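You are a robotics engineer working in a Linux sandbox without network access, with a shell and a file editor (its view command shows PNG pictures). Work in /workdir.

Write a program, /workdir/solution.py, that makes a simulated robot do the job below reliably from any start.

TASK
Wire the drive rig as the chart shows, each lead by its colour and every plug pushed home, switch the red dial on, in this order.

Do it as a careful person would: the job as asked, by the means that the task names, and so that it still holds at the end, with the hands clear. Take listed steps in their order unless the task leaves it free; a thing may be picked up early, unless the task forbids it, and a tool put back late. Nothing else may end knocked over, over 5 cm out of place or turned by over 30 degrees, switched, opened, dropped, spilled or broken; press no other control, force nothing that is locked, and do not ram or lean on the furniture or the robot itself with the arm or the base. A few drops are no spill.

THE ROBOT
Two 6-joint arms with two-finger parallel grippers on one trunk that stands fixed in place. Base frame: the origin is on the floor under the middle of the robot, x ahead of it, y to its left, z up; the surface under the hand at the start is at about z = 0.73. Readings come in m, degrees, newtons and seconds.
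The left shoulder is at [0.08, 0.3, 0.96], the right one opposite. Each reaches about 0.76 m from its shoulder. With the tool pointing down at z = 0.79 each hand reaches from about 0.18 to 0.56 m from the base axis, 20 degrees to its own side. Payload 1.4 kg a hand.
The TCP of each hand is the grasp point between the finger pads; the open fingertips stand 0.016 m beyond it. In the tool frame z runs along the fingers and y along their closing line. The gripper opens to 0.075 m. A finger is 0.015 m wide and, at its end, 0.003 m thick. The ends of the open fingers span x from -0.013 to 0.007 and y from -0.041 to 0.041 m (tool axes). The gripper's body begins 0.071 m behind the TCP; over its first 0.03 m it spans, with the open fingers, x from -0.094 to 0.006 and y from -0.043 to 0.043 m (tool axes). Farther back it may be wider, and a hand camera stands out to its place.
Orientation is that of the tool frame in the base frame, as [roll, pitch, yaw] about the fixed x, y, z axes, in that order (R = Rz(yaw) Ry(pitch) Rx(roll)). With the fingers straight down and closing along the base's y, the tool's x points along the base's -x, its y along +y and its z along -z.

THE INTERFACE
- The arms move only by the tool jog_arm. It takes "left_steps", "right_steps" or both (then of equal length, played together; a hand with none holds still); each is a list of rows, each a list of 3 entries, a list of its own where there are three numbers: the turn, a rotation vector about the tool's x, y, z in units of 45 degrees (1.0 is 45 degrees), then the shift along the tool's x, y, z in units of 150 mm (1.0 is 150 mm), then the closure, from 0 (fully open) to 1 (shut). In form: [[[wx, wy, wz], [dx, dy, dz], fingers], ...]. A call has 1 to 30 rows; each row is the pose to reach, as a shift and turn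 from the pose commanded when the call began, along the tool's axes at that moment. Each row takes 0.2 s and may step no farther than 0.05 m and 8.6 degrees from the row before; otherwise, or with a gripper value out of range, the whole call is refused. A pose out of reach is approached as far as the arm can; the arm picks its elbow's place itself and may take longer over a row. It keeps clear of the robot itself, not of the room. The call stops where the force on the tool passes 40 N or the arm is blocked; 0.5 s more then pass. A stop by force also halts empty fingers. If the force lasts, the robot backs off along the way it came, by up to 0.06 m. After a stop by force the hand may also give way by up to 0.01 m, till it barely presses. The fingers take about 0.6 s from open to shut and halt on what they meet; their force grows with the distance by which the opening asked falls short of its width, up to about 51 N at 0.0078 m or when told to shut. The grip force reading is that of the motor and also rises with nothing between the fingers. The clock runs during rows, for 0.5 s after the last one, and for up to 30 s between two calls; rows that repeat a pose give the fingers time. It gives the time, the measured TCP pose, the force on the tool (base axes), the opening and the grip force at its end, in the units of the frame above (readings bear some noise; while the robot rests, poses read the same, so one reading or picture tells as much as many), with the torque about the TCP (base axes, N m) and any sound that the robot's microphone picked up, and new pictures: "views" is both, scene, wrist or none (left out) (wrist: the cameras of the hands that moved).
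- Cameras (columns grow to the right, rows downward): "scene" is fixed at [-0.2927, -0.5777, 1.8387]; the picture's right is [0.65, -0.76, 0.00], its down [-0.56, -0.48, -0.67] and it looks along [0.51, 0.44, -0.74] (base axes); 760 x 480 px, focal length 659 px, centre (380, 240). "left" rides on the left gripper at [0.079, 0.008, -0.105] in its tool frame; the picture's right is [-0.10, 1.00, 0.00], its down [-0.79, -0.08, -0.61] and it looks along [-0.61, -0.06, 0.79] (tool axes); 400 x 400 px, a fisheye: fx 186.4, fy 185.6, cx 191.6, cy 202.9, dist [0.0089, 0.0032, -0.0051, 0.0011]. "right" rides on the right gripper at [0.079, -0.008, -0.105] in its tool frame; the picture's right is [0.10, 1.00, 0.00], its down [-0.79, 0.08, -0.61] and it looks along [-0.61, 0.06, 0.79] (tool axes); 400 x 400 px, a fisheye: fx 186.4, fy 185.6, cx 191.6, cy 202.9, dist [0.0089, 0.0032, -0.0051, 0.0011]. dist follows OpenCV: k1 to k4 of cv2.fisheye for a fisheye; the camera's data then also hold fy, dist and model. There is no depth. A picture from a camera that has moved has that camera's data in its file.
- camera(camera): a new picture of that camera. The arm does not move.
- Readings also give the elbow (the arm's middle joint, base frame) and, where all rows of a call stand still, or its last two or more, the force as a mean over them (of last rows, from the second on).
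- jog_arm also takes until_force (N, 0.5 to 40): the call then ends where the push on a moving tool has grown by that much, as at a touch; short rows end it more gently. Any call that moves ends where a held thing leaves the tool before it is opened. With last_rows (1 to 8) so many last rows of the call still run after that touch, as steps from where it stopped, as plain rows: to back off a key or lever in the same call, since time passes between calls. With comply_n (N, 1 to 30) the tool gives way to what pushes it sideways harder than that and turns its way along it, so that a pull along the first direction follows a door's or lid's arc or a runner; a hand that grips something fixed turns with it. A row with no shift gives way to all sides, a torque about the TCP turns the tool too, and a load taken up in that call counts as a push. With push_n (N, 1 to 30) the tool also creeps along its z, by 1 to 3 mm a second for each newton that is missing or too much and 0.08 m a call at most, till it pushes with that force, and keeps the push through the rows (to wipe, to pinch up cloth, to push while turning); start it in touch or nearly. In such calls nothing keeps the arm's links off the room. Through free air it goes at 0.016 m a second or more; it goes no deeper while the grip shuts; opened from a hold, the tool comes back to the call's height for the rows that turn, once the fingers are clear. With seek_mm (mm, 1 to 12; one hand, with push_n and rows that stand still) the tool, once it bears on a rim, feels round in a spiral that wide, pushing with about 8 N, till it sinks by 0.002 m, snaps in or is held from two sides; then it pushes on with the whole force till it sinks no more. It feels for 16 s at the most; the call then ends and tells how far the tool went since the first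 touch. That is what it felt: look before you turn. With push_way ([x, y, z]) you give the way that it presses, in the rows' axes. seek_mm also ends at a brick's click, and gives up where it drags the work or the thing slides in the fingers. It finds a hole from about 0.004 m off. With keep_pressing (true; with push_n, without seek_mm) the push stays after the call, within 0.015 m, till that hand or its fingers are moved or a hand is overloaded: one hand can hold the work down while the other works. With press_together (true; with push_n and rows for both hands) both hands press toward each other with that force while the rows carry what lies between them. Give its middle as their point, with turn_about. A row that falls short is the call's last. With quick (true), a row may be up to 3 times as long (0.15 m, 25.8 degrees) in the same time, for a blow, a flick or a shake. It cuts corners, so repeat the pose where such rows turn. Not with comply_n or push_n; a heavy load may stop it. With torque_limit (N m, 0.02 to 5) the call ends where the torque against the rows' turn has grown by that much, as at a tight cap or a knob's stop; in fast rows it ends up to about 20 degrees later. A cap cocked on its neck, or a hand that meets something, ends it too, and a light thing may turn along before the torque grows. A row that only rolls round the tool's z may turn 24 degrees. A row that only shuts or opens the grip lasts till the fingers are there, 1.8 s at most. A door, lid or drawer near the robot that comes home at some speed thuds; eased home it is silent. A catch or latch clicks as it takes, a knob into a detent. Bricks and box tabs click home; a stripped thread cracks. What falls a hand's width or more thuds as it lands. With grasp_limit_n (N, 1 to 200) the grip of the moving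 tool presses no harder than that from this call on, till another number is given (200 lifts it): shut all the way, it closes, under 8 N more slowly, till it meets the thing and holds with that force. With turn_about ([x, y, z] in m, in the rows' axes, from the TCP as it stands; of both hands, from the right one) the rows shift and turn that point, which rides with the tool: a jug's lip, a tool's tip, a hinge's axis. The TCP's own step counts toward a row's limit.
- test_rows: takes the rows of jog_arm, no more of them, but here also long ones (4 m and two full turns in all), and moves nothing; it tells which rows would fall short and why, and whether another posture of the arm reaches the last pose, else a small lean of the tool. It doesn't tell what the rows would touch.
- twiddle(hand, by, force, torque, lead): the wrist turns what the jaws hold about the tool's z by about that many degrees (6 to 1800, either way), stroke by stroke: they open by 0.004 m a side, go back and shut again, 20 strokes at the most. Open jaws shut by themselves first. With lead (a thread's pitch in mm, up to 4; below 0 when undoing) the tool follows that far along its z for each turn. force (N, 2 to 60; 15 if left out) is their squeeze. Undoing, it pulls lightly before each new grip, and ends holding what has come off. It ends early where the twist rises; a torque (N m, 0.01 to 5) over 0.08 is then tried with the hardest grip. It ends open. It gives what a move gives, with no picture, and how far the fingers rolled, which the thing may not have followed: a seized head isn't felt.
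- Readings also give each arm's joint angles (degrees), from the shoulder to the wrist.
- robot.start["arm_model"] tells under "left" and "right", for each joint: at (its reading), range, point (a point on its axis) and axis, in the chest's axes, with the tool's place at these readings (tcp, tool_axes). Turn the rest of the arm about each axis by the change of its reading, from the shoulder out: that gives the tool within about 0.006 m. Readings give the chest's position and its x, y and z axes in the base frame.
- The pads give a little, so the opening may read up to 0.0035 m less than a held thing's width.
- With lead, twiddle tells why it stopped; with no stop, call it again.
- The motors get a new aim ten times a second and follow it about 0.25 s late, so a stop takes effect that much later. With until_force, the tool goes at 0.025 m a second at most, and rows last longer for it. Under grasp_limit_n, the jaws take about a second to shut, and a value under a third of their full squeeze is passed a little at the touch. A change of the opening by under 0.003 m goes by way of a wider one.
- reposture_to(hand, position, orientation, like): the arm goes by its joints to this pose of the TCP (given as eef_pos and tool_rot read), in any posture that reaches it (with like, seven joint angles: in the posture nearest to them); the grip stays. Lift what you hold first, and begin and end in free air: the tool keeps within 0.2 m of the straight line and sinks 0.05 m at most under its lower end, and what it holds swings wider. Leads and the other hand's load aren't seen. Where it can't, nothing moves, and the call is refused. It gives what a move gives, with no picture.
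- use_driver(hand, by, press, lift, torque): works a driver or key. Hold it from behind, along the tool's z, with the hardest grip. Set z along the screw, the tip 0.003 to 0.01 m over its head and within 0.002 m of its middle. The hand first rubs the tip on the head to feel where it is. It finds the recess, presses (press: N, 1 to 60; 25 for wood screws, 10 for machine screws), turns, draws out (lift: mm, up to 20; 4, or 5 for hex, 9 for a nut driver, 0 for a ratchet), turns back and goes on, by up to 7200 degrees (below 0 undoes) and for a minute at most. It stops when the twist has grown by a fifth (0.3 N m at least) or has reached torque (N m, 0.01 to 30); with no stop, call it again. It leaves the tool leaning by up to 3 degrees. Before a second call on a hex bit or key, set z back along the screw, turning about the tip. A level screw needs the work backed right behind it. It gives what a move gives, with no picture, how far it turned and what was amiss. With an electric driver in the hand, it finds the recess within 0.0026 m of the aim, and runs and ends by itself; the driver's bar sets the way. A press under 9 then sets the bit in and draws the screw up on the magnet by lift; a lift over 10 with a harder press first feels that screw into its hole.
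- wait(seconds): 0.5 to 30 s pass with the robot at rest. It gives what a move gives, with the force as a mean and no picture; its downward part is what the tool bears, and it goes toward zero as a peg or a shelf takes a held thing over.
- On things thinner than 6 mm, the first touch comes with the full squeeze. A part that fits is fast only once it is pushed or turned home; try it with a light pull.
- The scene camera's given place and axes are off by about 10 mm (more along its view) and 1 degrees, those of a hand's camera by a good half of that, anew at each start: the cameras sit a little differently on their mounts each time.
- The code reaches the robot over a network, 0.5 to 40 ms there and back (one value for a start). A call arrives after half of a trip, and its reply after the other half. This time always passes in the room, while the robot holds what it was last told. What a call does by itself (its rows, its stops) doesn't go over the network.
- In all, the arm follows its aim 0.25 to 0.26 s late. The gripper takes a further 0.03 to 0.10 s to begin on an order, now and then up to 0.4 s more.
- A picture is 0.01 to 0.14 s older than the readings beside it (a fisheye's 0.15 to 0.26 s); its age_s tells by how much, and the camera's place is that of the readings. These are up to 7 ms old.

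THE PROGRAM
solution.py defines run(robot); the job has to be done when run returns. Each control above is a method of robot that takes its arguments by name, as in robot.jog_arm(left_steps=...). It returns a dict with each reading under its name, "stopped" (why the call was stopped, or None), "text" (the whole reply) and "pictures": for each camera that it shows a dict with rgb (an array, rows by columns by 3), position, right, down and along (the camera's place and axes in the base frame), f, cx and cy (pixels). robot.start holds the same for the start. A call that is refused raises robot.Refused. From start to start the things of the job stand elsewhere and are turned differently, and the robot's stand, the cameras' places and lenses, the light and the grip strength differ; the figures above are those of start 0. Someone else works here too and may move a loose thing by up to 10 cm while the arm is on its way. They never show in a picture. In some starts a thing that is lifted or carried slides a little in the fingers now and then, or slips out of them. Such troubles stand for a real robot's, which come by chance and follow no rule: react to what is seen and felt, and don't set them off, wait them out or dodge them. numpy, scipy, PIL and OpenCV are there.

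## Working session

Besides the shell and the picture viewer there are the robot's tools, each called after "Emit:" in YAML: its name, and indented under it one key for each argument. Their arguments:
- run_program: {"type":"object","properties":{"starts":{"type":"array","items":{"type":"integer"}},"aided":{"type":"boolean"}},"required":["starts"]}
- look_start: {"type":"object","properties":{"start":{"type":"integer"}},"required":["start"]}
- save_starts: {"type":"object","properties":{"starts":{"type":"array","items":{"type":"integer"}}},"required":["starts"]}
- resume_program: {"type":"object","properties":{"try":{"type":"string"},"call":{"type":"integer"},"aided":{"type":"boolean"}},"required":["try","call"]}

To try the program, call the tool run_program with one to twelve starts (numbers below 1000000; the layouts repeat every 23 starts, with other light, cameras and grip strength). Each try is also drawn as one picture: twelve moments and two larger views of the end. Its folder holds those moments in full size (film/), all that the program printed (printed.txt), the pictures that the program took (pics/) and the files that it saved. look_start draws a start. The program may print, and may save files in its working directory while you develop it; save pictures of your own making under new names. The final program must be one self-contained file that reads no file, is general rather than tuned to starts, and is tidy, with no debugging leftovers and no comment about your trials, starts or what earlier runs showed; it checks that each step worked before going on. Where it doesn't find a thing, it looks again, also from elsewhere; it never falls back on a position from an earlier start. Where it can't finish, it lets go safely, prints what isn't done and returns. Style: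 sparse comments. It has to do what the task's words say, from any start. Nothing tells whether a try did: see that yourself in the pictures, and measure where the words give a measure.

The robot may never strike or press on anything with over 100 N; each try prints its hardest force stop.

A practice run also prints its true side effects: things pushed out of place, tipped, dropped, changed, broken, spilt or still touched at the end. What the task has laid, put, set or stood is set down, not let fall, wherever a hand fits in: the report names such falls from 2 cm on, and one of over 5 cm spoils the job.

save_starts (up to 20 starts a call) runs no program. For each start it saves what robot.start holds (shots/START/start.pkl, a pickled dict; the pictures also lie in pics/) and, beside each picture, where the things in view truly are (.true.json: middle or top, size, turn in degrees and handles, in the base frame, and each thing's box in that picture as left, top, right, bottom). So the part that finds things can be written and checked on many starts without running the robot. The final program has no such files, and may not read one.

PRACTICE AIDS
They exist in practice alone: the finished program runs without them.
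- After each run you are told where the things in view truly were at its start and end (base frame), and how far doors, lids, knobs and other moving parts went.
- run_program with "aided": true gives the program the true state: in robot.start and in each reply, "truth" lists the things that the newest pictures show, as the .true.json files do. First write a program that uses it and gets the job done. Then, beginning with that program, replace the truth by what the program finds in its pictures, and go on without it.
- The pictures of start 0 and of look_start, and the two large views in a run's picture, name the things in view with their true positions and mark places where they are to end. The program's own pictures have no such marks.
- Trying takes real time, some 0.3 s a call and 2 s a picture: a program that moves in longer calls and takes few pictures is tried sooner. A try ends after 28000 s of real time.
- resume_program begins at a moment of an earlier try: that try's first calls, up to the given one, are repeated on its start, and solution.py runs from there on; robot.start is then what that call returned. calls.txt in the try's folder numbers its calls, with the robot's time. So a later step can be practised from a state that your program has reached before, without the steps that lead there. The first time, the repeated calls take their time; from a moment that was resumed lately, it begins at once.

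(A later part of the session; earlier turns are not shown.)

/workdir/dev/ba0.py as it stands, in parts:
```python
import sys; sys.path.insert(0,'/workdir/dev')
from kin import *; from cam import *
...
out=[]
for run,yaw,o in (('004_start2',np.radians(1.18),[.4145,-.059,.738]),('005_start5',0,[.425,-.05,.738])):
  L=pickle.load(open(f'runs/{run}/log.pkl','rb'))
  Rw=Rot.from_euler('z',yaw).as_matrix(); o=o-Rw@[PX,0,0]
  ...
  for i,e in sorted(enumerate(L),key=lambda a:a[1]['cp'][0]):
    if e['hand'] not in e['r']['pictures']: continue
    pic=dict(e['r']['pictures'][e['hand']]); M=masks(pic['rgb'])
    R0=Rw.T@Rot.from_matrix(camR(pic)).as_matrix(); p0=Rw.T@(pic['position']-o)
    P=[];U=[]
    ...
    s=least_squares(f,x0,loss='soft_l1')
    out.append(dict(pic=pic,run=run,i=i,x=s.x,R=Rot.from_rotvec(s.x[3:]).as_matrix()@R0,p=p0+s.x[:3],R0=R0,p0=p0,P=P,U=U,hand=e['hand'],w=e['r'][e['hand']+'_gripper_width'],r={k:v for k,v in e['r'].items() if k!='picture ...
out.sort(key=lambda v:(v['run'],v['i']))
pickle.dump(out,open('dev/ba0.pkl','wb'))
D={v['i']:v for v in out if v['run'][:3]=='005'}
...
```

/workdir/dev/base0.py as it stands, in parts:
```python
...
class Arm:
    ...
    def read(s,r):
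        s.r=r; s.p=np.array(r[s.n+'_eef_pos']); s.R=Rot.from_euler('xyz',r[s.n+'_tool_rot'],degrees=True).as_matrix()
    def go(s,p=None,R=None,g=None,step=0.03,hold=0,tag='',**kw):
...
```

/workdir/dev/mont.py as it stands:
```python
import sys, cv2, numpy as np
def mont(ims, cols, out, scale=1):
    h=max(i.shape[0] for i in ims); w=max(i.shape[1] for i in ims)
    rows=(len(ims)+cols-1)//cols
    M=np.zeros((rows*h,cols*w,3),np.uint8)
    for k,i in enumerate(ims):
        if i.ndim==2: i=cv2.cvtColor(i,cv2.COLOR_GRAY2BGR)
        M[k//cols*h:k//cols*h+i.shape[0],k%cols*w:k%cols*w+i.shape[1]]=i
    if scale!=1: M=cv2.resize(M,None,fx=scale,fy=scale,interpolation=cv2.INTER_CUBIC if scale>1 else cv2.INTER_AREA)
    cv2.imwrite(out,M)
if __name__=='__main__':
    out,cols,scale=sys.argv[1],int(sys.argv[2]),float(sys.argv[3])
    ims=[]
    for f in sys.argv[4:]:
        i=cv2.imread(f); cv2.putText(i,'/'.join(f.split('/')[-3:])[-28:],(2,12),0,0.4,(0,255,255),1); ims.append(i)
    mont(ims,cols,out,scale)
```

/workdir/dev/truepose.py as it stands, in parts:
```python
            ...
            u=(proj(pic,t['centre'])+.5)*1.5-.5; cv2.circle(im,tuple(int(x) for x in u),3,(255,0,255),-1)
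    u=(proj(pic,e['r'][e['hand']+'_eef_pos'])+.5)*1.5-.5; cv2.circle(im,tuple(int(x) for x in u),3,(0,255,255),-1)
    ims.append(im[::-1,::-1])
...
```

View /workdir/v/a.png

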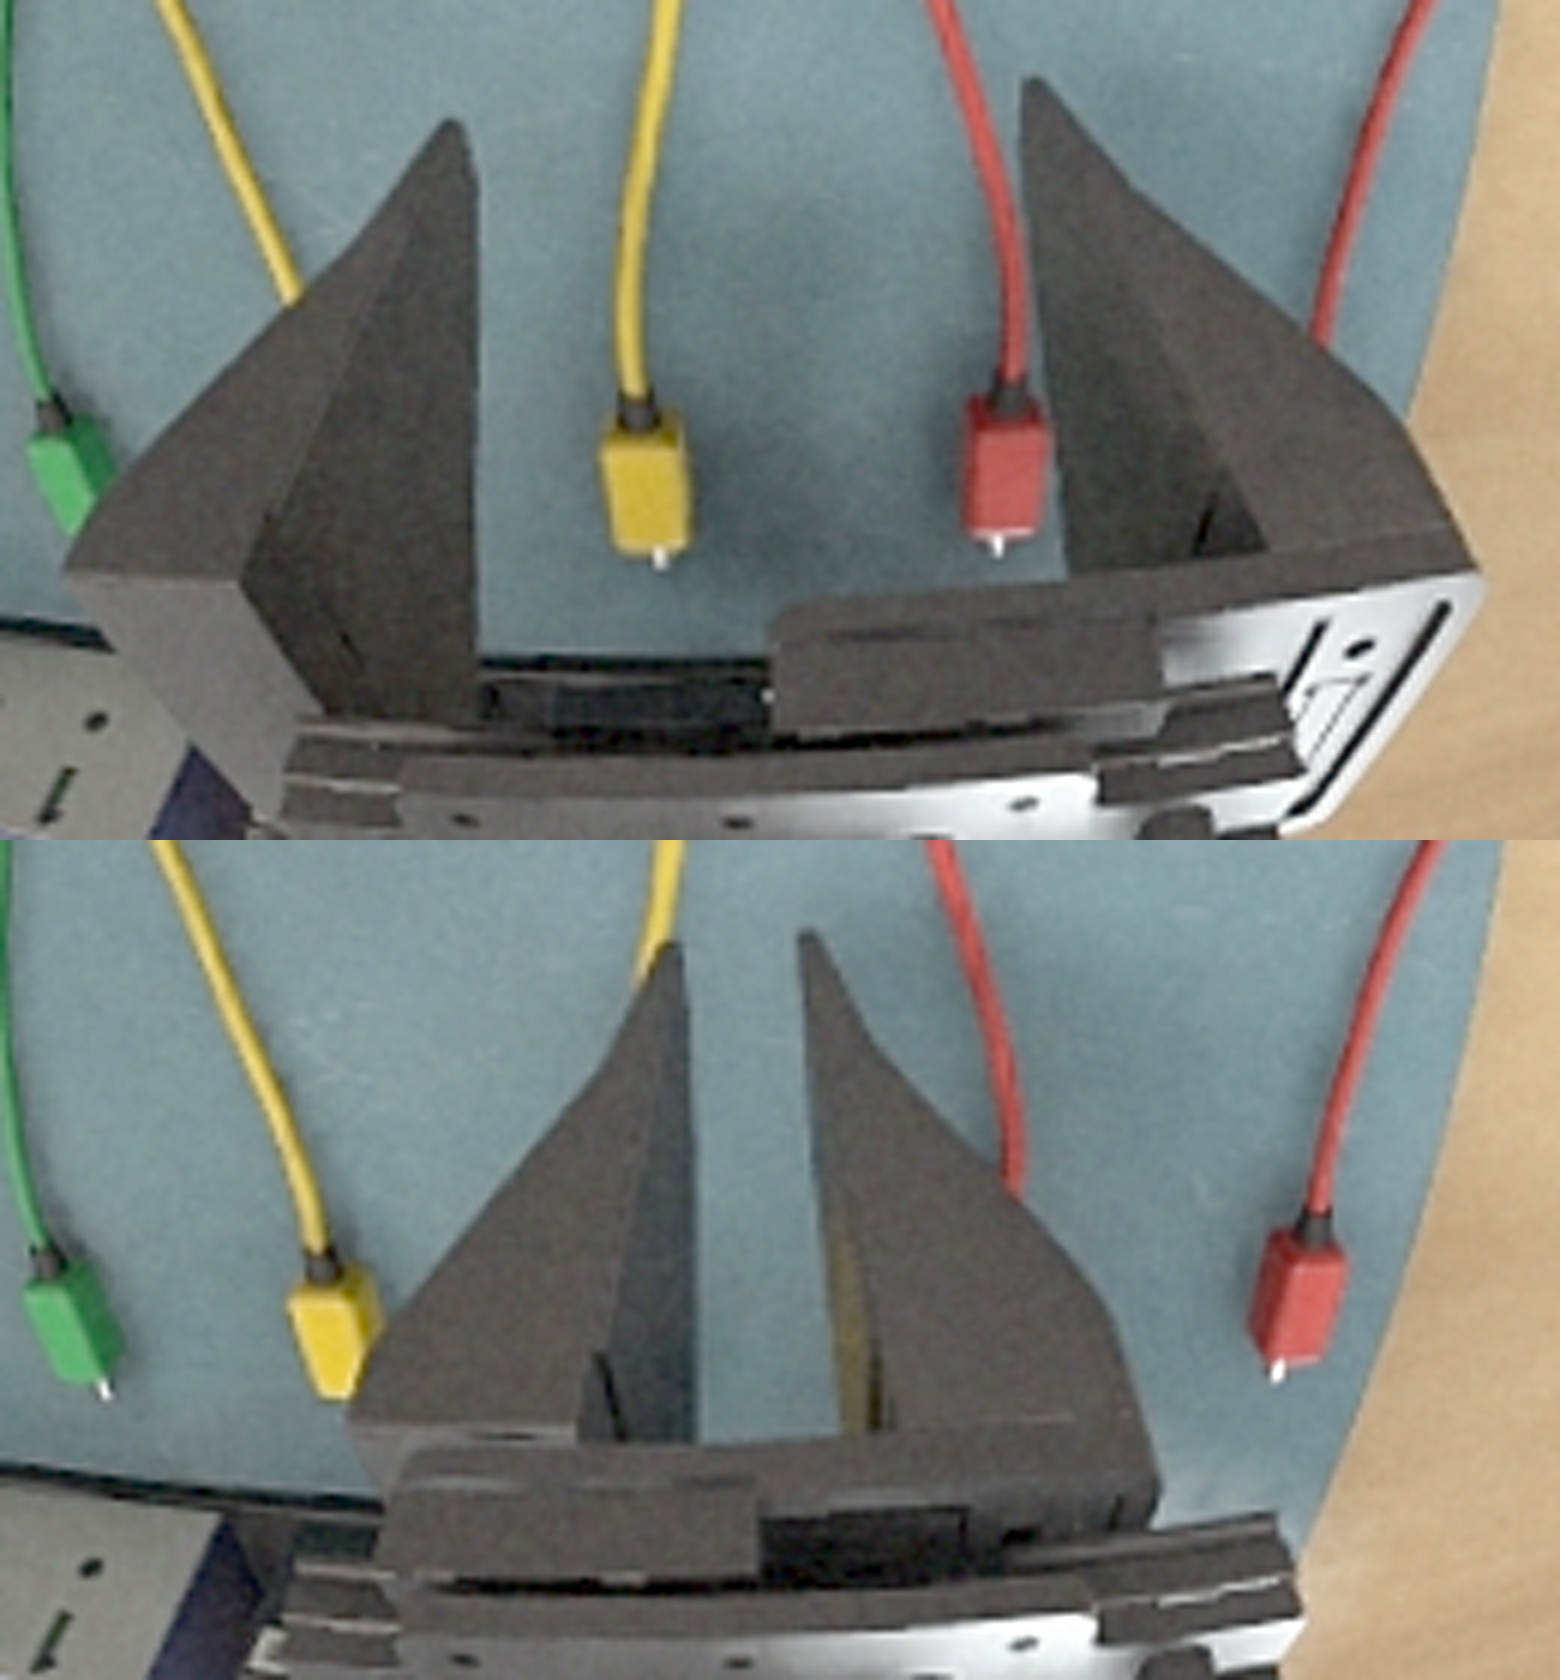

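```bash
cd /workdir; cat > dev/core.py <<'E'
import itertools

import cv2
import numpy as np
from scipy.spatial.transform import Rotation

MM = 0.001
EX, EY, EZ = np.eye(3)


def unit(v):
    return v / (np.linalg.norm(v, axis=-1, keepdims=True) + 1e-12)


def turn(vector):
    return cv2.Rodrigues(np.asarray(vector, float))[0]


def turn_vector(matrix):
    return Rotation.from_matrix(matrix).as_rotvec()


def frame(position=(0, 0, 0), rotation=np.eye(3)):
    T = np.eye(4)
    T[:3, :3], T[:3, 3] = rotation, position
    return T


def inverse(T):
    return frame(-T[:3, 3] @ T[:3, :3], T[:3, :3].T)


def apply(T, points):
    return np.asarray(points, float) @ T[:3, :3].T + T[:3, 3]


def nudged(T, step):
    return frame(T[:3, 3] + step[:3], turn(step[3:]) @ T[:3, :3])


def difference(A, B):
    return np.r_[A[:3, 3] - B[:3, 3], turn_vector(A[:3, :3] @ B[:3, :3].T)]


class Picture:
    def __init__(self, data):
        self.rgb = np.asarray(data["rgb"])
        self.smooth = cv2.GaussianBlur(self.rgb.astype(np.float32), (0, 0), 0.7)
        self.focal = np.array([data["f"], data.get("fy", data["f"])], float)
        self.centre = np.array([data["cx"], data["cy"]], float)
        self.dist = np.r_[np.asarray(data["dist"], float)[::-1], 1.0]
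        axes = np.array([data["right"], data["down"], data["along"]], float).T
        self.given = frame(data["position"], Rotation.from_matrix(axes).as_matrix())

    def project(self, pose, points):
        p = (np.asarray(points, float) - pose[:3, 3]) @ pose[:3, :3]
        r = np.hypot(p[..., 0], p[..., 1]) + 1e-12
        angle = np.arctan2(r, p[..., 2])
        radius = angle * np.polyval(self.dist, np.minimum(angle, 1.4) ** 2)
        return self.centre + self.focal * p[..., :2] * (radius / r)[..., None]

    def rays(self, pose, pixels):
        p = (np.asarray(pixels, float) - self.centre) / self.focal
        radius = np.linalg.norm(p, axis=-1, keepdims=True) + 1e-12
        angle = radius
        for _ in range(4):
            angle = radius / np.polyval(self.dist, np.minimum(angle, 1.4) ** 2)
        return np.concatenate([p / radius * np.sin(angle), np.cos(angle)], -1) @ pose[:3, :3].T

    def inside(self, pixels, margin=4):
        size = np.array(self.rgb.shape[1::-1])
        return ((pixels >= margin) & (pixels < size - 1 - margin)).all(-1) & (
            np.linalg.norm(pixels - self.centre, axis=-1) < 1.12 * self.focal[0] - margin)


def sample(image, pixels):
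    shape = pixels.shape[:-1]
    grid = pixels.reshape(shape[0], -1, 2).astype(np.float32)
    values = cv2.remap(image, grid, None, cv2.INTER_LINEAR, borderMode=cv2.BORDER_REPLICATE)
    return values.reshape(shape + image.shape[2:])


def edge_normals(picture, pose, points, along, across):
    """Pixels of edge points, and the picture's directions across the edges."""
    pixels = picture.project(pose, points)
    tangent = unit(picture.project(pose, points + 1e-4 * along) - pixels)
    normal = tangent[:, ::-1] * [1, -1]
    side = ((picture.project(pose, points + 1e-4 * across) - pixels) * normal).sum(1)
    return pixels, normal * np.sign(side)[:, None]


def find_edges(image, pixels, normals, channels, reach):
    """Offset and height of the steepest rise of each channel mix along each normal."""
    steps = np.arange(-reach - 1.5, reach + 1.6, 0.5)
    values = sample(image, pixels[:, None] + steps[:, None] * normals[:, None])
    profile = (values * channels[:, None]).sum(-1)
    rise, steps = profile[:, 4:] - profile[:, :-4], steps[3:-3]
    before, here, after = rise[:, :-2], rise[:, 1:-1], rise[:, 2:]
    peaks = np.where((here >= before) & (here > after), np.maximum(here, 0), 0)
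    at = np.arange(len(pixels)), (peaks * (1 - 0.6 * (steps / reach) ** 2)).argmax(1)
    bend = np.maximum(2 * here[at] - before[at] - after[at], 1e-6)
    return steps[at[1]] + np.clip(0.25 * (after[at] - before[at]) / bend, -0.25, 0.25), peaks[at]


def solve(residuals, x, weights, prior, sigma, scale, rounds=3):
    """Robust Gauss-Newton fit with a Gaussian prior; gives the estimate and its covariance."""
    x = np.array(x, float)
    for _ in range(rounds):
        r = residuals(x)
        J = np.stack([(residuals(x + 1e-5 * e) - r) / 1e-5 for e in np.eye(len(x))], 1)
        w = weights / (1 + (r / scale) ** 2) ** 2
        covariance = np.linalg.inv(J.T @ (J * w[:, None]) + np.diag(sigma ** -2.0))
        x -= covariance @ (J.T @ (w * r) + (x - prior) / sigma ** 2)
    return x, covariance
E
cat > dev/fing.py <<'E'
import sys,pickle; sys.path.insert(0,'/workdir/dev')
from core import *
from mont import mont
from scipy.optimize import least_squares
np.set_printoptions(precision=2,suppress=True,linewidth=200)
def toolT(r,h): return frame(r[h+'_eef_pos'],Rotation.from_euler('xyz',r[h+'_tool_rot'],degrees=True).as_matrix())
V=[]
for run in ('006_start3','005_start5','004_start2'):
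  for i,e in enumerate(pickle.load(open(f'runs/{run}/log.pkl','rb'))):
    h=e['hand']
    if h in e['r']['pictures'] and e['r'][h+'_gripper_width']>0.01 and (run[:3]=='006' and i<8 or run[:3]=='005' and i%31%6<2): V.append(dict(pic=Picture(e['r']['pictures'][h]),w=e['r'][h+'_gripper_width'],key=(int(run[9:]),h),T=toolT(e['r'],h)))
for s in range(23):
    d=pickle.load(open(f'shots/{s}/start.pkl','rb'))
    for h in('left','right'): V.append(dict(pic=Picture(d['pictures'][h]),w=d[h+'_gripper_width'],key=(s,h),T=toolT(d,h)))
NOM={}
for h in('left','right'):
    M=[inverse(v['T'])@v['pic'].given for v in V if v['key'][1]==h]
    NOM[h]=frame(np.mean(M,0)[:3,3],Rotation.from_matrix([m[:3,:3] for m in M]).mean().as_matrix())
    print(np.round(NOM[h]*1000,1),np.std([difference(m,NOM[h]) for m in M],0)*[1e3,1e3,1e3,57,57,57])
# triangulate clicked points
def px(x,y): return np.array([70+(x+.5)/6-.5,160+(y%840+.5)/6-.5])
clicks=[[(478,185),(1020,160),(692,1030),(803,1000)],[(458,120),(1025,78),(682,943),(798,932)],[(442,122),(1045,78),(665,943),(815,930)],[(345,250),(1135,190),(600,1065),(880,1045)],[(135,465),(1390,405),(400,1315),(1100,1295)],[(62,575),(1455,525),(345,1418),(1145,1415)]]
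def f(x):
    M=nudged(NOM['left'],x[:6]); P=x[6:].reshape(-1,3); r=[]
    for p,c in zip(P,clicks):
        for (sg,w),u in zip(((-1,.075),(1,.075),(-1,.015),(1,.015)),c):
            r+=list(V[0]['pic'].project(M,[p[0],sg*(p[1]+w/2),p[2]])-px(*u))
    return np.r_[r,x[:3]/.003,x[3:6]/.006,(P[1,2]-.016)/.0003]
s=least_squares(f,np.zeros(24)); print(s.x[:6]*1000,s.x[6:].reshape(-1,3)*1000,np.abs(s.fun).max())
G=np.vstack([[-.035,0,-.045],[-.02,0,-.015],s.x[6:].reshape(-1,3)]); G[:4,1]=0
NS=[6,6,4,1,7,10,5]
def outline(G,w):
    P=[];A=[]
    for a,b,n in zip(G[:-1],G[1:],NS):
        t=((np.arange(n)+.5)/n)[:,None]; P.append(a+t*(b-a)); A.append(np.tile(unit(b-a),(n,1)))
    P=np.vstack(P)+[0,w/2,0];A=np.vstack(A)
    return np.vstack([P,P*[1,-1,1]]),np.vstack([A,-A*[1,-1,1]])
def normals(pic,M,P,A):
    u=pic.project(M,P); t=unit(pic.project(M,P+1e-4*A)-u); return u,t[:,::-1]*[1,-1]
keys=sorted(set(v['key'] for v in V)); X={k:np.zeros(6) for k in keys}
SG=np.r_[[.003]*3,[.006]*3]
for k in keys:
    v=[v for v in V if v['key']==k][0]; P,A=outline(G,v['w']); u,n=normals(v['pic'],NOM[k[1]],P,A)
    g=np.log(v['pic'].smooth.mean(2)+10)
    S=np.array(list(itertools.product(np.arange(-.01,.0101,.00125),repeat=3)))
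    U=v['pic'].project(NOM[k[1]],P[None]-S[:,None])
    sc=np.clip(sample(g,U+1.5*n)-sample(g,U-1.5*n),-.1,.35).mean(1)
    X[k][:3]=S[sc.argmax()]
for it,reach in enumerate((4,3,2,2,2)):
    for v in V:
        P,A=outline(G,v['w']); u,n=normals(v['pic'],nudged(NOM[v['key'][1]],X[v['key']]),P,A)
        o,st=find_edges(v['pic'].smooth,u,n,np.ones((len(u),3))/3,reach)
        v['u']=u+o[:,None]*n; v['n']=n; v['wt']=np.clip((st-6)/15,0,1)
    def res(v,G,x): return ((v['pic'].project(nudged(NOM[v['key'][1]],x),outline(G,v['w'])[0])-v['u'])*v['n']).sum(1)
    for _ in range(3):
        N=24+6*len(keys); H=np.zeros((N,N)); b=np.zeros(N); allr=[]
        for v in V:
            x=X[v['key']]; r=res(v,G,x); j=24+6*keys.index(v['key']); idx=np.r_[0:24,j:j+6]
            J=np.stack([(res(v,G+1e-6*e[:24].reshape(8,3),x+1e-6*e[24:])-r)/1e-6 for e in np.eye(30)],1)
            w=v['wt']/(1+(r/(reach/3))**2)**2/0.4**2
            H[np.ix_(idx,idx)]+=J.T@(J*w[:,None]); b[idx]+=J.T@(w*r); allr+=list(r[v['wt']>.5])
        pg=np.full((8,3),1/.001**2); pg[:4,1]=1e12; pg[[0,1],2]=1e12
        H[:24,:24]+=np.diag(pg.ravel())
        for i,k in enumerate(keys): H[24+6*i:30+6*i,24+6*i:30+6*i]+=np.diag(SG**-2); b[24+6*i:30+6*i]+=X[k]/SG**2
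        d=-np.linalg.solve(H,b); G=G+d[:24].reshape(8,3)
        for i,k in enumerate(keys): X[k]=X[k]+d[24+6*i:30+6*i]
    print(np.median(np.abs(allr)))
print(G*1000)
A=np.array([X[k] for k in keys])*[1e3,1e3,1e3,57,57,57]; print(A[:12]); print(A.mean(0),A.std(0),np.abs(A).max(0))
pickle.dump((G,{k:nudged(NOM[k[1]],X[k]) for k in keys},NOM),open('dev/fing.pkl','wb'))
ims=[]
for v in [V[0],V[3],V[5],V[-1],V[-4],V[-7]]:
    im=cv2.resize(v['pic'].rgb[:,:,::-1],None,fx=3,fy=3,interpolation=cv2.INTER_CUBIC)
    for u in v['pic'].project(nudged(NOM[v['key'][1]],X[v['key']]),outline(G,v['w'])[0]): cv2.circle(im,tuple(int(a) for a in np.round(u*3+1)),1,(0,255,255),-1)
    ims.append(im[480:870,200:1000])
mont(ims,2,'v/a.png')
E
time python3 dev/fing.py
```

```text
[[ -97.3 -787.2 -609.    79.1]
 [ 995.3  -77.1  -59.4    7.9]
 [  -0.2 -611.9  790.9 -104.3]
 [   0.     0.     0.  1000. ]] [0.51 0.37 0.53 0.07 0.07 0.05]
[[  97.7 -787.  -609.1   79.4]
 [ 995.2   77.    60.1   -7.9]
 [  -0.4 -612.1  790.8 -105.1]
 [   0.     0.     0.  1000. ]] [0.28 0.29 0.15 0.06 0.06 0.05]
[ -0.    -1.04  -2.75  14.03  -0.76 -10.59] [[ -4.13   0.11  19.78]
 [  9.96  -0.5   16.03]
 [  8.88   2.16  18.05]
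 [  8.21   7.85  -7.6 ]
 [  4.24  25.05 -40.31]
 [  6.45  25.27 -55.81]] 2.6880136939983004
0.2002291600165752
0.16693859762035673
0.15205834873891083
0.1448261633797112
0.14552981087821992
[[-45.04   0.   -45.  ]
 [-24.97   0.   -15.  ]
 [ -4.29   0.    13.95]
 [  8.4    0.    13.07]
 [  7.87   2.51  14.41]
 [  7.64   7.56 -12.94]
 [  7.41  22.31 -47.92]
 [  8.61  23.41 -54.81]]
[[ -2.59   1.54   4.86  -0.15  -0.37   0.35]
 [  2.8   -1.54  -2.97  -0.49  -0.17  -0.01]
 [ -7.86   0.11   4.21   0.11  -0.58   0.07]
 [  0.05  -1.7   -3.15  -0.61  -0.14   0.31]
 [ -3.31   3.93  -4.32   0.26  -0.13  -0.07]
 [ -1.21   0.97   0.31  -0.15  -0.25  -0.05]
 [ -0.98  -1.5  -10.05   0.48   0.37  -0.6 ]
 [  7.2   -1.64  -0.39  -0.32  -0.49  -0.11]
 [ -5.51  -3.72   4.81   0.3   -0.37  -0.17]
 [ -4.36  -1.48   4.78  -0.31  -0.25  -0.1 ]
 [ -2.8   -2.79   3.25  -0.4   -0.15  -0.01]
 [-10.5    4.51   9.42  -0.29   0.71   0.44]]
[ 0.03 -0.18 -0.26 -0.09 -0.   -0.  ] [4.93 2.83 5.44 0.34 0.29 0.26] [10.5   7.97 11.93  0.98  0.71  0.62]
real	0m12.815s
user	0m11.618s
sys	0m0.830s
```

View /workdir/v/a.png

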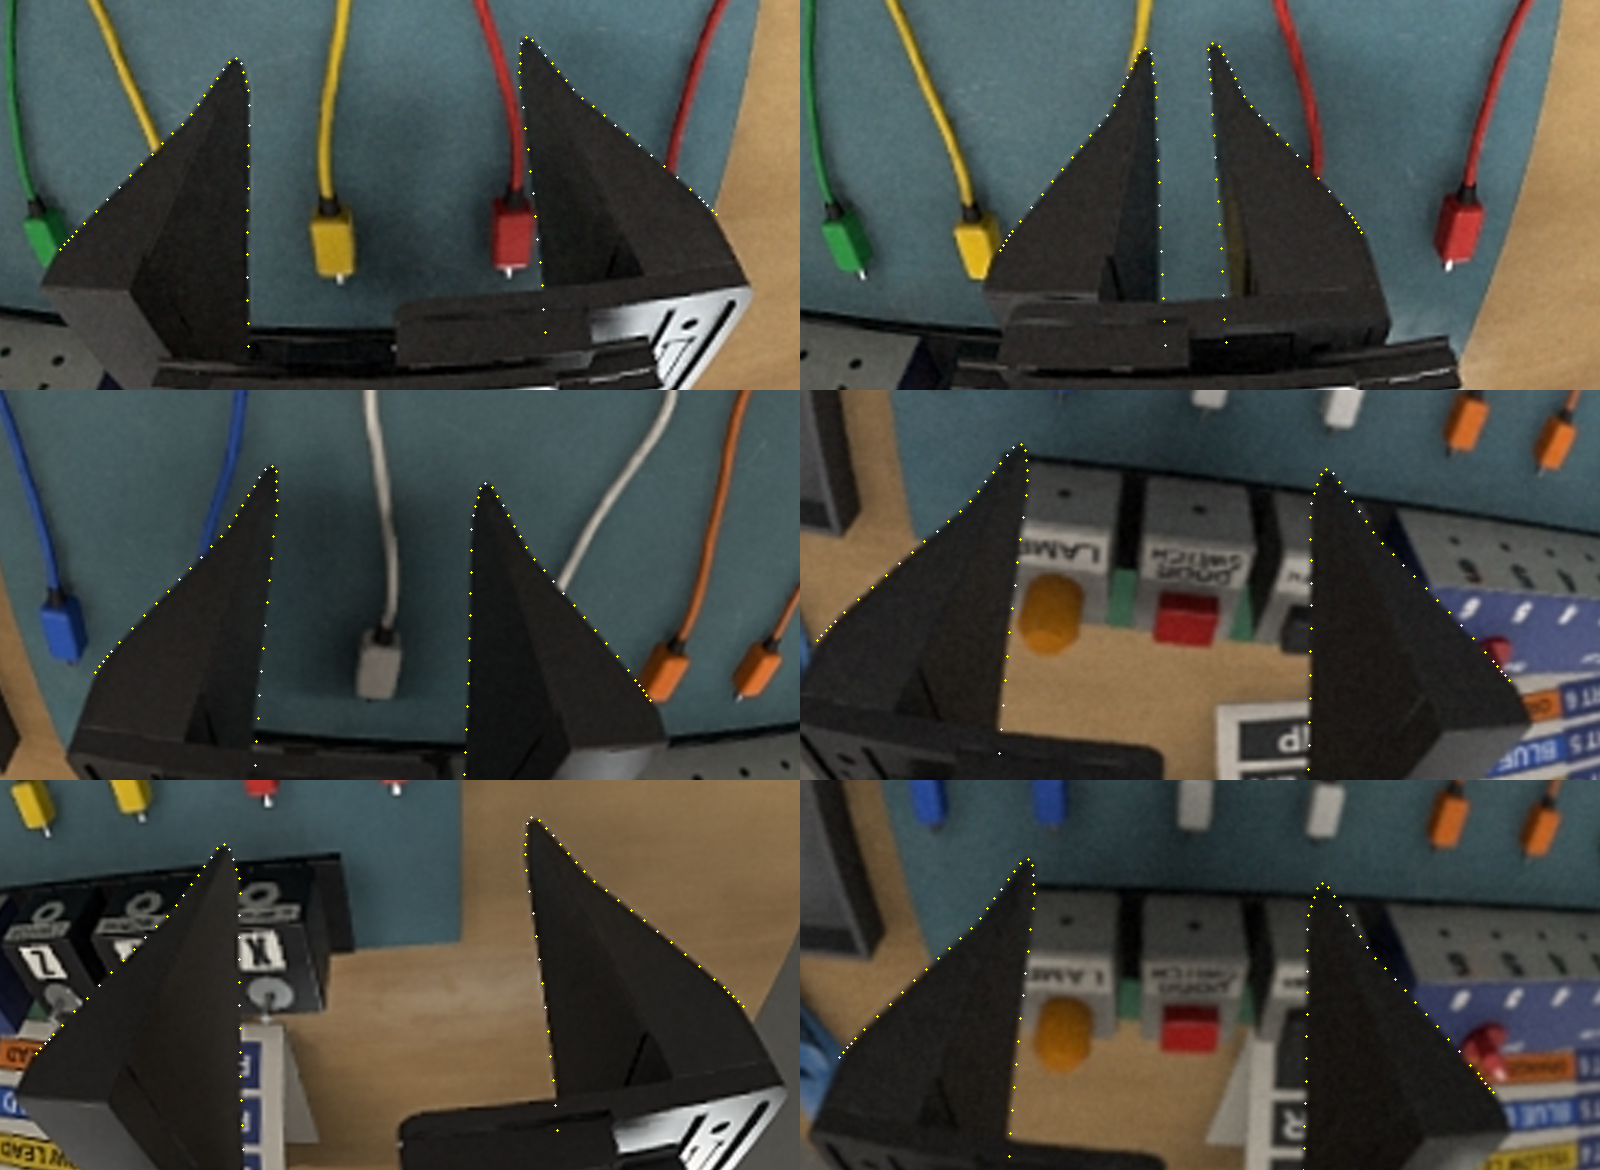

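```bash
cd /workdir; cat > dev/ba1.py <<'E'
import sys,pickle; sys.path.insert(0,'/workdir/dev')
from core import *
from mont import mont
np.set_printoptions(precision=2,suppress=True,linewidth=200)
V=pickle.load(open('dev/ba0.pkl','rb')); FG,MOUNT,NOM=pickle.load(open('dev/fing.pkl','rb'))
GAM=float(sys.argv[1])
G=dict(hz=32,hr=3.7,rr=11,pp=36,d0=165,dp=65,lw=22,l0=43,l1=54,bz=8,cz=70,cw=120,cd=68,tz=58,bw=25,sq=11,s0=4,s1=28,dx=44,dr=12,dz=60,g0=47,g1=64,gw=5,ex=-2,pw=335,px=-60,pl=14,ph=7.5,pr=1.5,t0=6,t1=20,tw=4,bt=15,b0=33,b1=70,b2=58,la=44,lr=14,mx=-250,my=430,bx=0,mo=0,o1=1,o2=-3,bb=8,q0=3,q1=26,qw=24,ri=5,bf=56)
K=list(G); LUM=np.ones(3)/3; BLUE=np.array([-.7,-.7,1.4]); RED=np.array([1,-.5,-.5]); WARM=np.array([.7,0,-.7])
def marks(g):
    g=type('G',(),g); out=[]
    def line(a,b,across,n,face,ch=LUM):
        a,b=np.array(a,float),np.array(b,float)
        for t in (np.arange(n)+.5)/n: out.append((a+t*(b-a),unit(b-a),across,face,ch))
    def circle(c,r,u,v,sg,n,a0=0,a1=360):
        for a in np.radians(a0+(np.arange(n)+.5)/n*(a1-a0)):
            d=np.cos(a)*u+np.sin(a)*v; out.append((c+r*d,np.cos(a)*v-np.sin(a)*u,sg*d,np.cross(u,v),LUM))
    def rect(c,u,hu,v,hv,sg,nu,nv):
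        c=np.array(c,float)
        for s in(-1,1):
            line(c-hu*u*.8+s*hv*v,c+hu*u*.8+s*hv*v,sg*s*v,nu,np.cross(u,v)); line(c-hv*v*.8+s*hu*u,c+hv*v*.8+s*hu*u,sg*s*u,nv,np.cross(u,v))
    line([g.ex,-g.pw,0],[g.ex,g.pw,0],-EZ,45,-EX)
    line([0,-g.cw,g.bz],[0,g.cw,g.bz],EZ,30,-EX)
    line([0,-g.cw,g.cz],[0,g.cw,g.cz],EZ,30,EZ,BLUE)
    line([g.cd,-g.cw,g.cz],[g.cd,g.cw,g.cz],-EX,20,EZ,BLUE)
    for s in(-1,1):
        line([0,s*g.cw,10],[0,s*g.cw,55],-s*EY,8,-EX)
        line([-240,s*g.my,0],[40,s*g.my,0],s*EY,12,EZ,WARM)
    line([g.mx,-420,0],[g.mx,420,0],-EX,40,EZ,WARM)
    for k in range(6):
        y=(2.5-k)*g.pp; circle(np.array([0,y,g.hz]),g.hr,EZ,EY,1,8)
        if k in(1,2,4,5):
            rect([0,y,(g.g0+g.g1)/2],EZ,(g.g1-g.g0)/2,EY,g.gw,1,2,1); rect([(g.t0+g.t1)/2,y,g.cz],EX,(g.t1-g.t0)/2,EY,g.tw,-1,2,1)
        if k==0:
            line([0,y+g.o1,48],[0,y+g.o1,58],EY,2,-EX); line([0,y+g.o2,48],[0,y+g.o2,58],-EY,2,-EX)
    for k in range(3):
        y=g.d0+k*g.dp
        circle(np.array([g.mo,y,g.hz]),g.rr,EZ,EY,-1,12,40,320); circle(np.array([g.mo,y,g.hz]),g.ri,EZ,EY,1,8)
        line([g.mo,y-20,g.l1],[g.mo,y+20,g.l1],-EZ,5,-EX)
        for s in(-1,1):
            line([g.mo,y+s*10,g.l0],[g.mo,y+s*21,g.l0],EZ,2,-EX); line([g.mo,y+s*g.lw,44],[g.mo,y+s*g.lw,53],-s*EY,2,-EX)
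        rect([(g.s0+g.s1)/2,y,g.tz],EX,(g.s1-g.s0)/2,EY,g.sq,-1,3,3)
        circle(np.array([g.dx,y,g.dz]),g.dr,EX,EY,-1,8)
        circle(np.array([g.bx,-y,g.hz]),g.hr,EZ,EY,1,8)
        line([g.bx,-y-21,g.bb],[g.bx,-y+21,g.bb],EZ,6,-EX)
        line([g.bx,-y-21,g.bf],[g.bx,-y+21,g.bf],EZ,6,-EX)
        for s in(-1,1): line([g.bx+2,-y+s*g.bw,11],[g.bx+2,-y+s*g.bw,35],-s*EY,4,-s*EY)
        line([g.q1,-y-20,g.tz],[g.q1,-y+20,g.tz],-EX,4,EZ)
    y=-g.d0-g.dp
    line([g.b0,y-13,g.tz],[g.b0,y+13,g.tz],EZ,4,EZ,RED); line([g.b2,y-13,g.b1],[g.b2,y+13,g.b1],-EX,4,EZ,RED)
    line([g.b0,-g.d0-13,g.tz],[g.b0,-g.d0+13,g.tz],-EZ,4,EZ)
    for s in(-1,1):
        line([35,y+s*g.bt,g.b1],[56,y+s*g.bt,g.b1],-s*EY,3,-s*EY,RED); line([g.b0,y+s*g.bt,60],[g.b0,y+s*g.bt,68],-s*EY,2,-s*EY,RED)
    o=[np.array(a,float) for a in zip(*out)]; o[0]*=MM; return o
BOX=np.array([[[0,-120,0],[68,120,70]],[[30,-80,70],[62,-45,95]],[[30,-310,58],[58,-280,95]]]+[[[0,s*y-25,0],[64,s*y+25,58]] for y in(165,230,295) for s in(-1,1)])*MM
def hidden(eye,P):
    d=eye-P; a=(BOX[:,None,0]+.003-P)/d; b=(BOX[:,None,1]-.003-P)/d
    lo=np.minimum(a,b).max(-1); hi=np.maximum(a,b).min(-1); return ((hi>lo)&(hi>0)).any(0)
def fmask(pic,M,w):
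    m=np.zeros((400,400),np.uint8)
    for s in(-1,1): cv2.fillPoly(m,[pic.project(M,(FG+[0,w/2,0])*[1,s,1]).round().astype(np.int32)],1)
    B=np.array([[.007,w/2+.027,-.052],[.007,0,-.052],[.007,-w/2-.027,-.052],[0,-.05,-.09],[-.04,-.035,-.2],[-.04,.035,-.2],[0,.05,-.09]])
    cv2.fillPoly(m,[pic.project(M,B).round().astype(np.int32)],1)
    return cv2.dilate(m,np.ones((7,7),np.uint8))
def sil(eye,half):
    out=[]
    for ax,n in((0,5),(1,3),(2,3)):
        i,j=(ax+1)%3,(ax+2)%3
        for si in(-1,1):
            for sj in(-1,1):
                if (si*eye[i]>half[i])!=(sj*eye[j]>half[j]):
                    for t in np.linspace(-.75,.75,n):
                        c=np.zeros(3);c[ax]=t;c[i]=si;c[j]=sj; A=np.eye(3)[ax]
                        o=unit(np.cross(A,c*half-eye)); o*=np.sign(o@c)
                        if ax==1 and t==0 and(c[0]*c[2]>0): continue
                        out.append((c,A,o))
    return [np.array(a) for a in zip(*out)]
PY=np.array([.367,.303,.233,.169,.099,.035,-.035,-.099,-.169,-.233,-.303,-.367])
def plugpts(g,S):
    c,o,y=S; half=(np.array([g['pl'],g['ph'],g['ph']])-g['pr'])*MM
    return c*half+o*g['pr']*MM+np.c_[0*y+g['px']*MM,y,0*y+.0075]
for v in V:
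    v['pic']=Picture(v['pic']); v['pic'].smooth=cv2.GaussianBlur(100*(v['pic'].rgb.astype(np.float32)/100)**GAM/GAM,(0,0),.7); v['T']=frame(v['p'],v['R']); v['M']=MOUNT[(int(v['run'][9:]),v['hand'])]; v['mask']=fmask(v['pic'],v['M'],v['w'])
G0=dict(G)
for it,reach in enumerate((5,4,3,3,2,2,1.5,1.5)):
    P,A,D,F,C=marks(G); dP=[marks({**G,k:G[k]+.01})[0] for k in K]
    N=len(K)+6*len(V); H=np.zeros((N,N)); b=np.zeros(N); allr=[]
    for vi,v in enumerate(V):
        pic,T=v['pic'],v['T']; eye=T[:3,3]
        SS=[sil(eye-[G['px']*MM,y,.0075],(np.array([G['pl'],G['ph'],G['ph']])-G['pr'])*MM)+[y] for y in PY]
        S=(np.vstack([s[0] for s in SS]),np.vstack([s[2] for s in SS]),np.concatenate([[s[3]]*len(s[0]) for s in SS]))
        PP=np.vstack([P,plugpts(G,S)])
        u,n=edge_normals(pic,T,PP,np.vstack([A]+[s[1] for s in SS]),np.vstack([D,-S[1]]))
        ch=unit(sample(pic.smooth,u+2*n)-sample(pic.smooth,u-2*n))*.6; ch[:len(P)]=C
        ok=pic.inside(u)&(sample(v['mask'],u)==0)&(np.linalg.norm(PP-eye,axis=1)<.33)
        ok[:len(P)]&=((unit(eye-P)*F).sum(1)>np.where(np.abs(F[:,1])>0,0,.25))&~hidden(eye,P)
        o,st=find_edges(pic.smooth,u,n,ch,reach*1.); wt=np.clip((st-4)/12,0,1)*ok; um=u+o[:,None]*n
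        def res(T,Q): return ((pic.project(T,Q)-um)*n).sum(1)
        r=res(T,PP)
        J=np.stack([(res(T,np.vstack([q,plugpts({**G,k:G[k]+.01},S)]))-r)/.01 for k,q in zip(K,dP)]+[(res(nudged(T,1e-6*e),PP)-r)/1e-6 for e in np.eye(6)],1)
        w=wt/(1+(r/(reach/2))**2)**2/.4**2; idx=np.r_[0:len(K),len(K)+6*vi:len(K)+6*vi+6]
        H[np.ix_(idx,idx)]+=J.T@(J*w[:,None]); b[idx]+=J.T@(w*r); allr+=list(r[wt>.5]); v['show']=(u[ok],wt[ok],r[ok])
    H+=np.diag(np.r_[np.full(len(K),.2 if it else 1e6),np.tile([1e4]*3+[1e3]*3,len(V))])
    d=-np.linalg.solve(H,b)*1.2
    for i,k in enumerate(K): G[k]+=d[i]
    for vi,v in enumerate(V): v['T']=nudged(v['T'],d[len(K)+6*vi:][:6])
    print(reach,len(allr),np.median(np.abs(allr)))
print({k:round(float(x),2) for k,x in G.items()})
pickle.dump([{k:x for k,x in v.items() if k not in('mask','pic')}|dict(given=v['pic'].given) for v in V],open('dev/ba1.pkl','wb'))
ims=[]
for v in [V[4],V[8],V[17],V[19],V[0],V[57]]:
    im=cv2.resize(v['pic'].rgb[:,:,::-1],None,fx=2.25,fy=2.25,interpolation=cv2.INTER_CUBIC)
    for u,w,r in zip(*v['show']): cv2.circle(im,tuple(int(a) for a in np.round((u+.5)*2.25-.5)),1,(0,255,0) if w>.3 and abs(r)<.7 else (255,0,255),-1)
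    ims.append(im[(0 if v is V[0] else 150):][:450][::-1,::-1])
mont(ims,2,'v/a.png')
E
time python3 dev/ba1.py 2.0 | tail -2;  python3 dev/ba1.py 1.0 | tail -2
```

```text
1.5 17055 0.1674393713439939
{'hz': 33.56, 'hr': 3.49, 'rr': 10.35, 'pp': 35.99, 'd0': 165.02, 'dp': 65.05, 'lw': 22.19, 'l0': 43.92, 'l1': 55.24, 'bz': 10.28, 'cz': 71.74, 'cw': 118.38, 'cd': 66.28, 'tz': 58.03, 'bw': 25.63, 'sq': 11.08, 's0': 3.78, 's1': 28.6, 'dx': 44.3, 'dr': 11.55, 'dz': 60.23, 'g0': 48.04, 'g1': 67.19, 'gw': 5.17, 'ex': 0.49, 'pw': 335.07, 'px': -58.66, 'pl': 12.61, 'ph': 6.66, 'pr': 0.26, 't0': 6.09, 't1': 19.44, 'tw': 3.41, 'bt': 14.91, 'b0': 31.91, 'b1': 72.1, 'b2': 56.89, 'la': 44.0, 'lr': 14.0, 'mx': -244.9, 'my': 429.84, 'bx': -0.19, 'mo': 0.04, 'o1': 1.74, 'o2': -3.47, 'bb': 10.51, 'q0': 3.0, 'q1': 26.38, 'qw': 24.0, 'ri': 4.8, 'bf': 58.48}
1.5 21150 0.16980399936020346
{'hz': 33.31, 'hr': 3.15, 'rr': 10.6, 'pp': 36.0, 'd0': 165.01, 'dp': 64.99, 'lw': 22.39, 'l0': 43.5, 'l1': 55.04, 'bz': 9.54, 'cz': 71.27, 'cw': 118.71, 'cd': 66.5, 'tz': 57.81, 'bw': 25.95, 'sq': 11.25, 's0': 3.49, 's1': 28.75, 'dx': 44.15, 'dr': 11.77, 'dz': 60.04, 'g0': 47.98, 'g1': 66.59, 'gw': 4.89, 'ex': 0.62, 'pw': 335.11, 'px': -58.83, 'pl': 13.21, 'ph': 7.1, 'pr': 1.63, 't0': 6.12, 't1': 19.71, 'tw': 3.5, 'bt': 14.42, 'b0': 32.43, 'b1': 71.33, 'b2': 56.37, 'la': 44.0, 'lr': 14.0, 'mx': -244.67, 'my': 430.0, 'bx': -0.22, 'mo': 0.06, 'o1': 1.35, 'o2': -3.14, 'bb': 9.78, 'q0': 3.0, 'q1': 26.02, 'qw': 24.0, 'ri': 4.47, 'bf': 56.6}
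real	0m16.999s
user	0m28.242s
sys	0m0.281s
```

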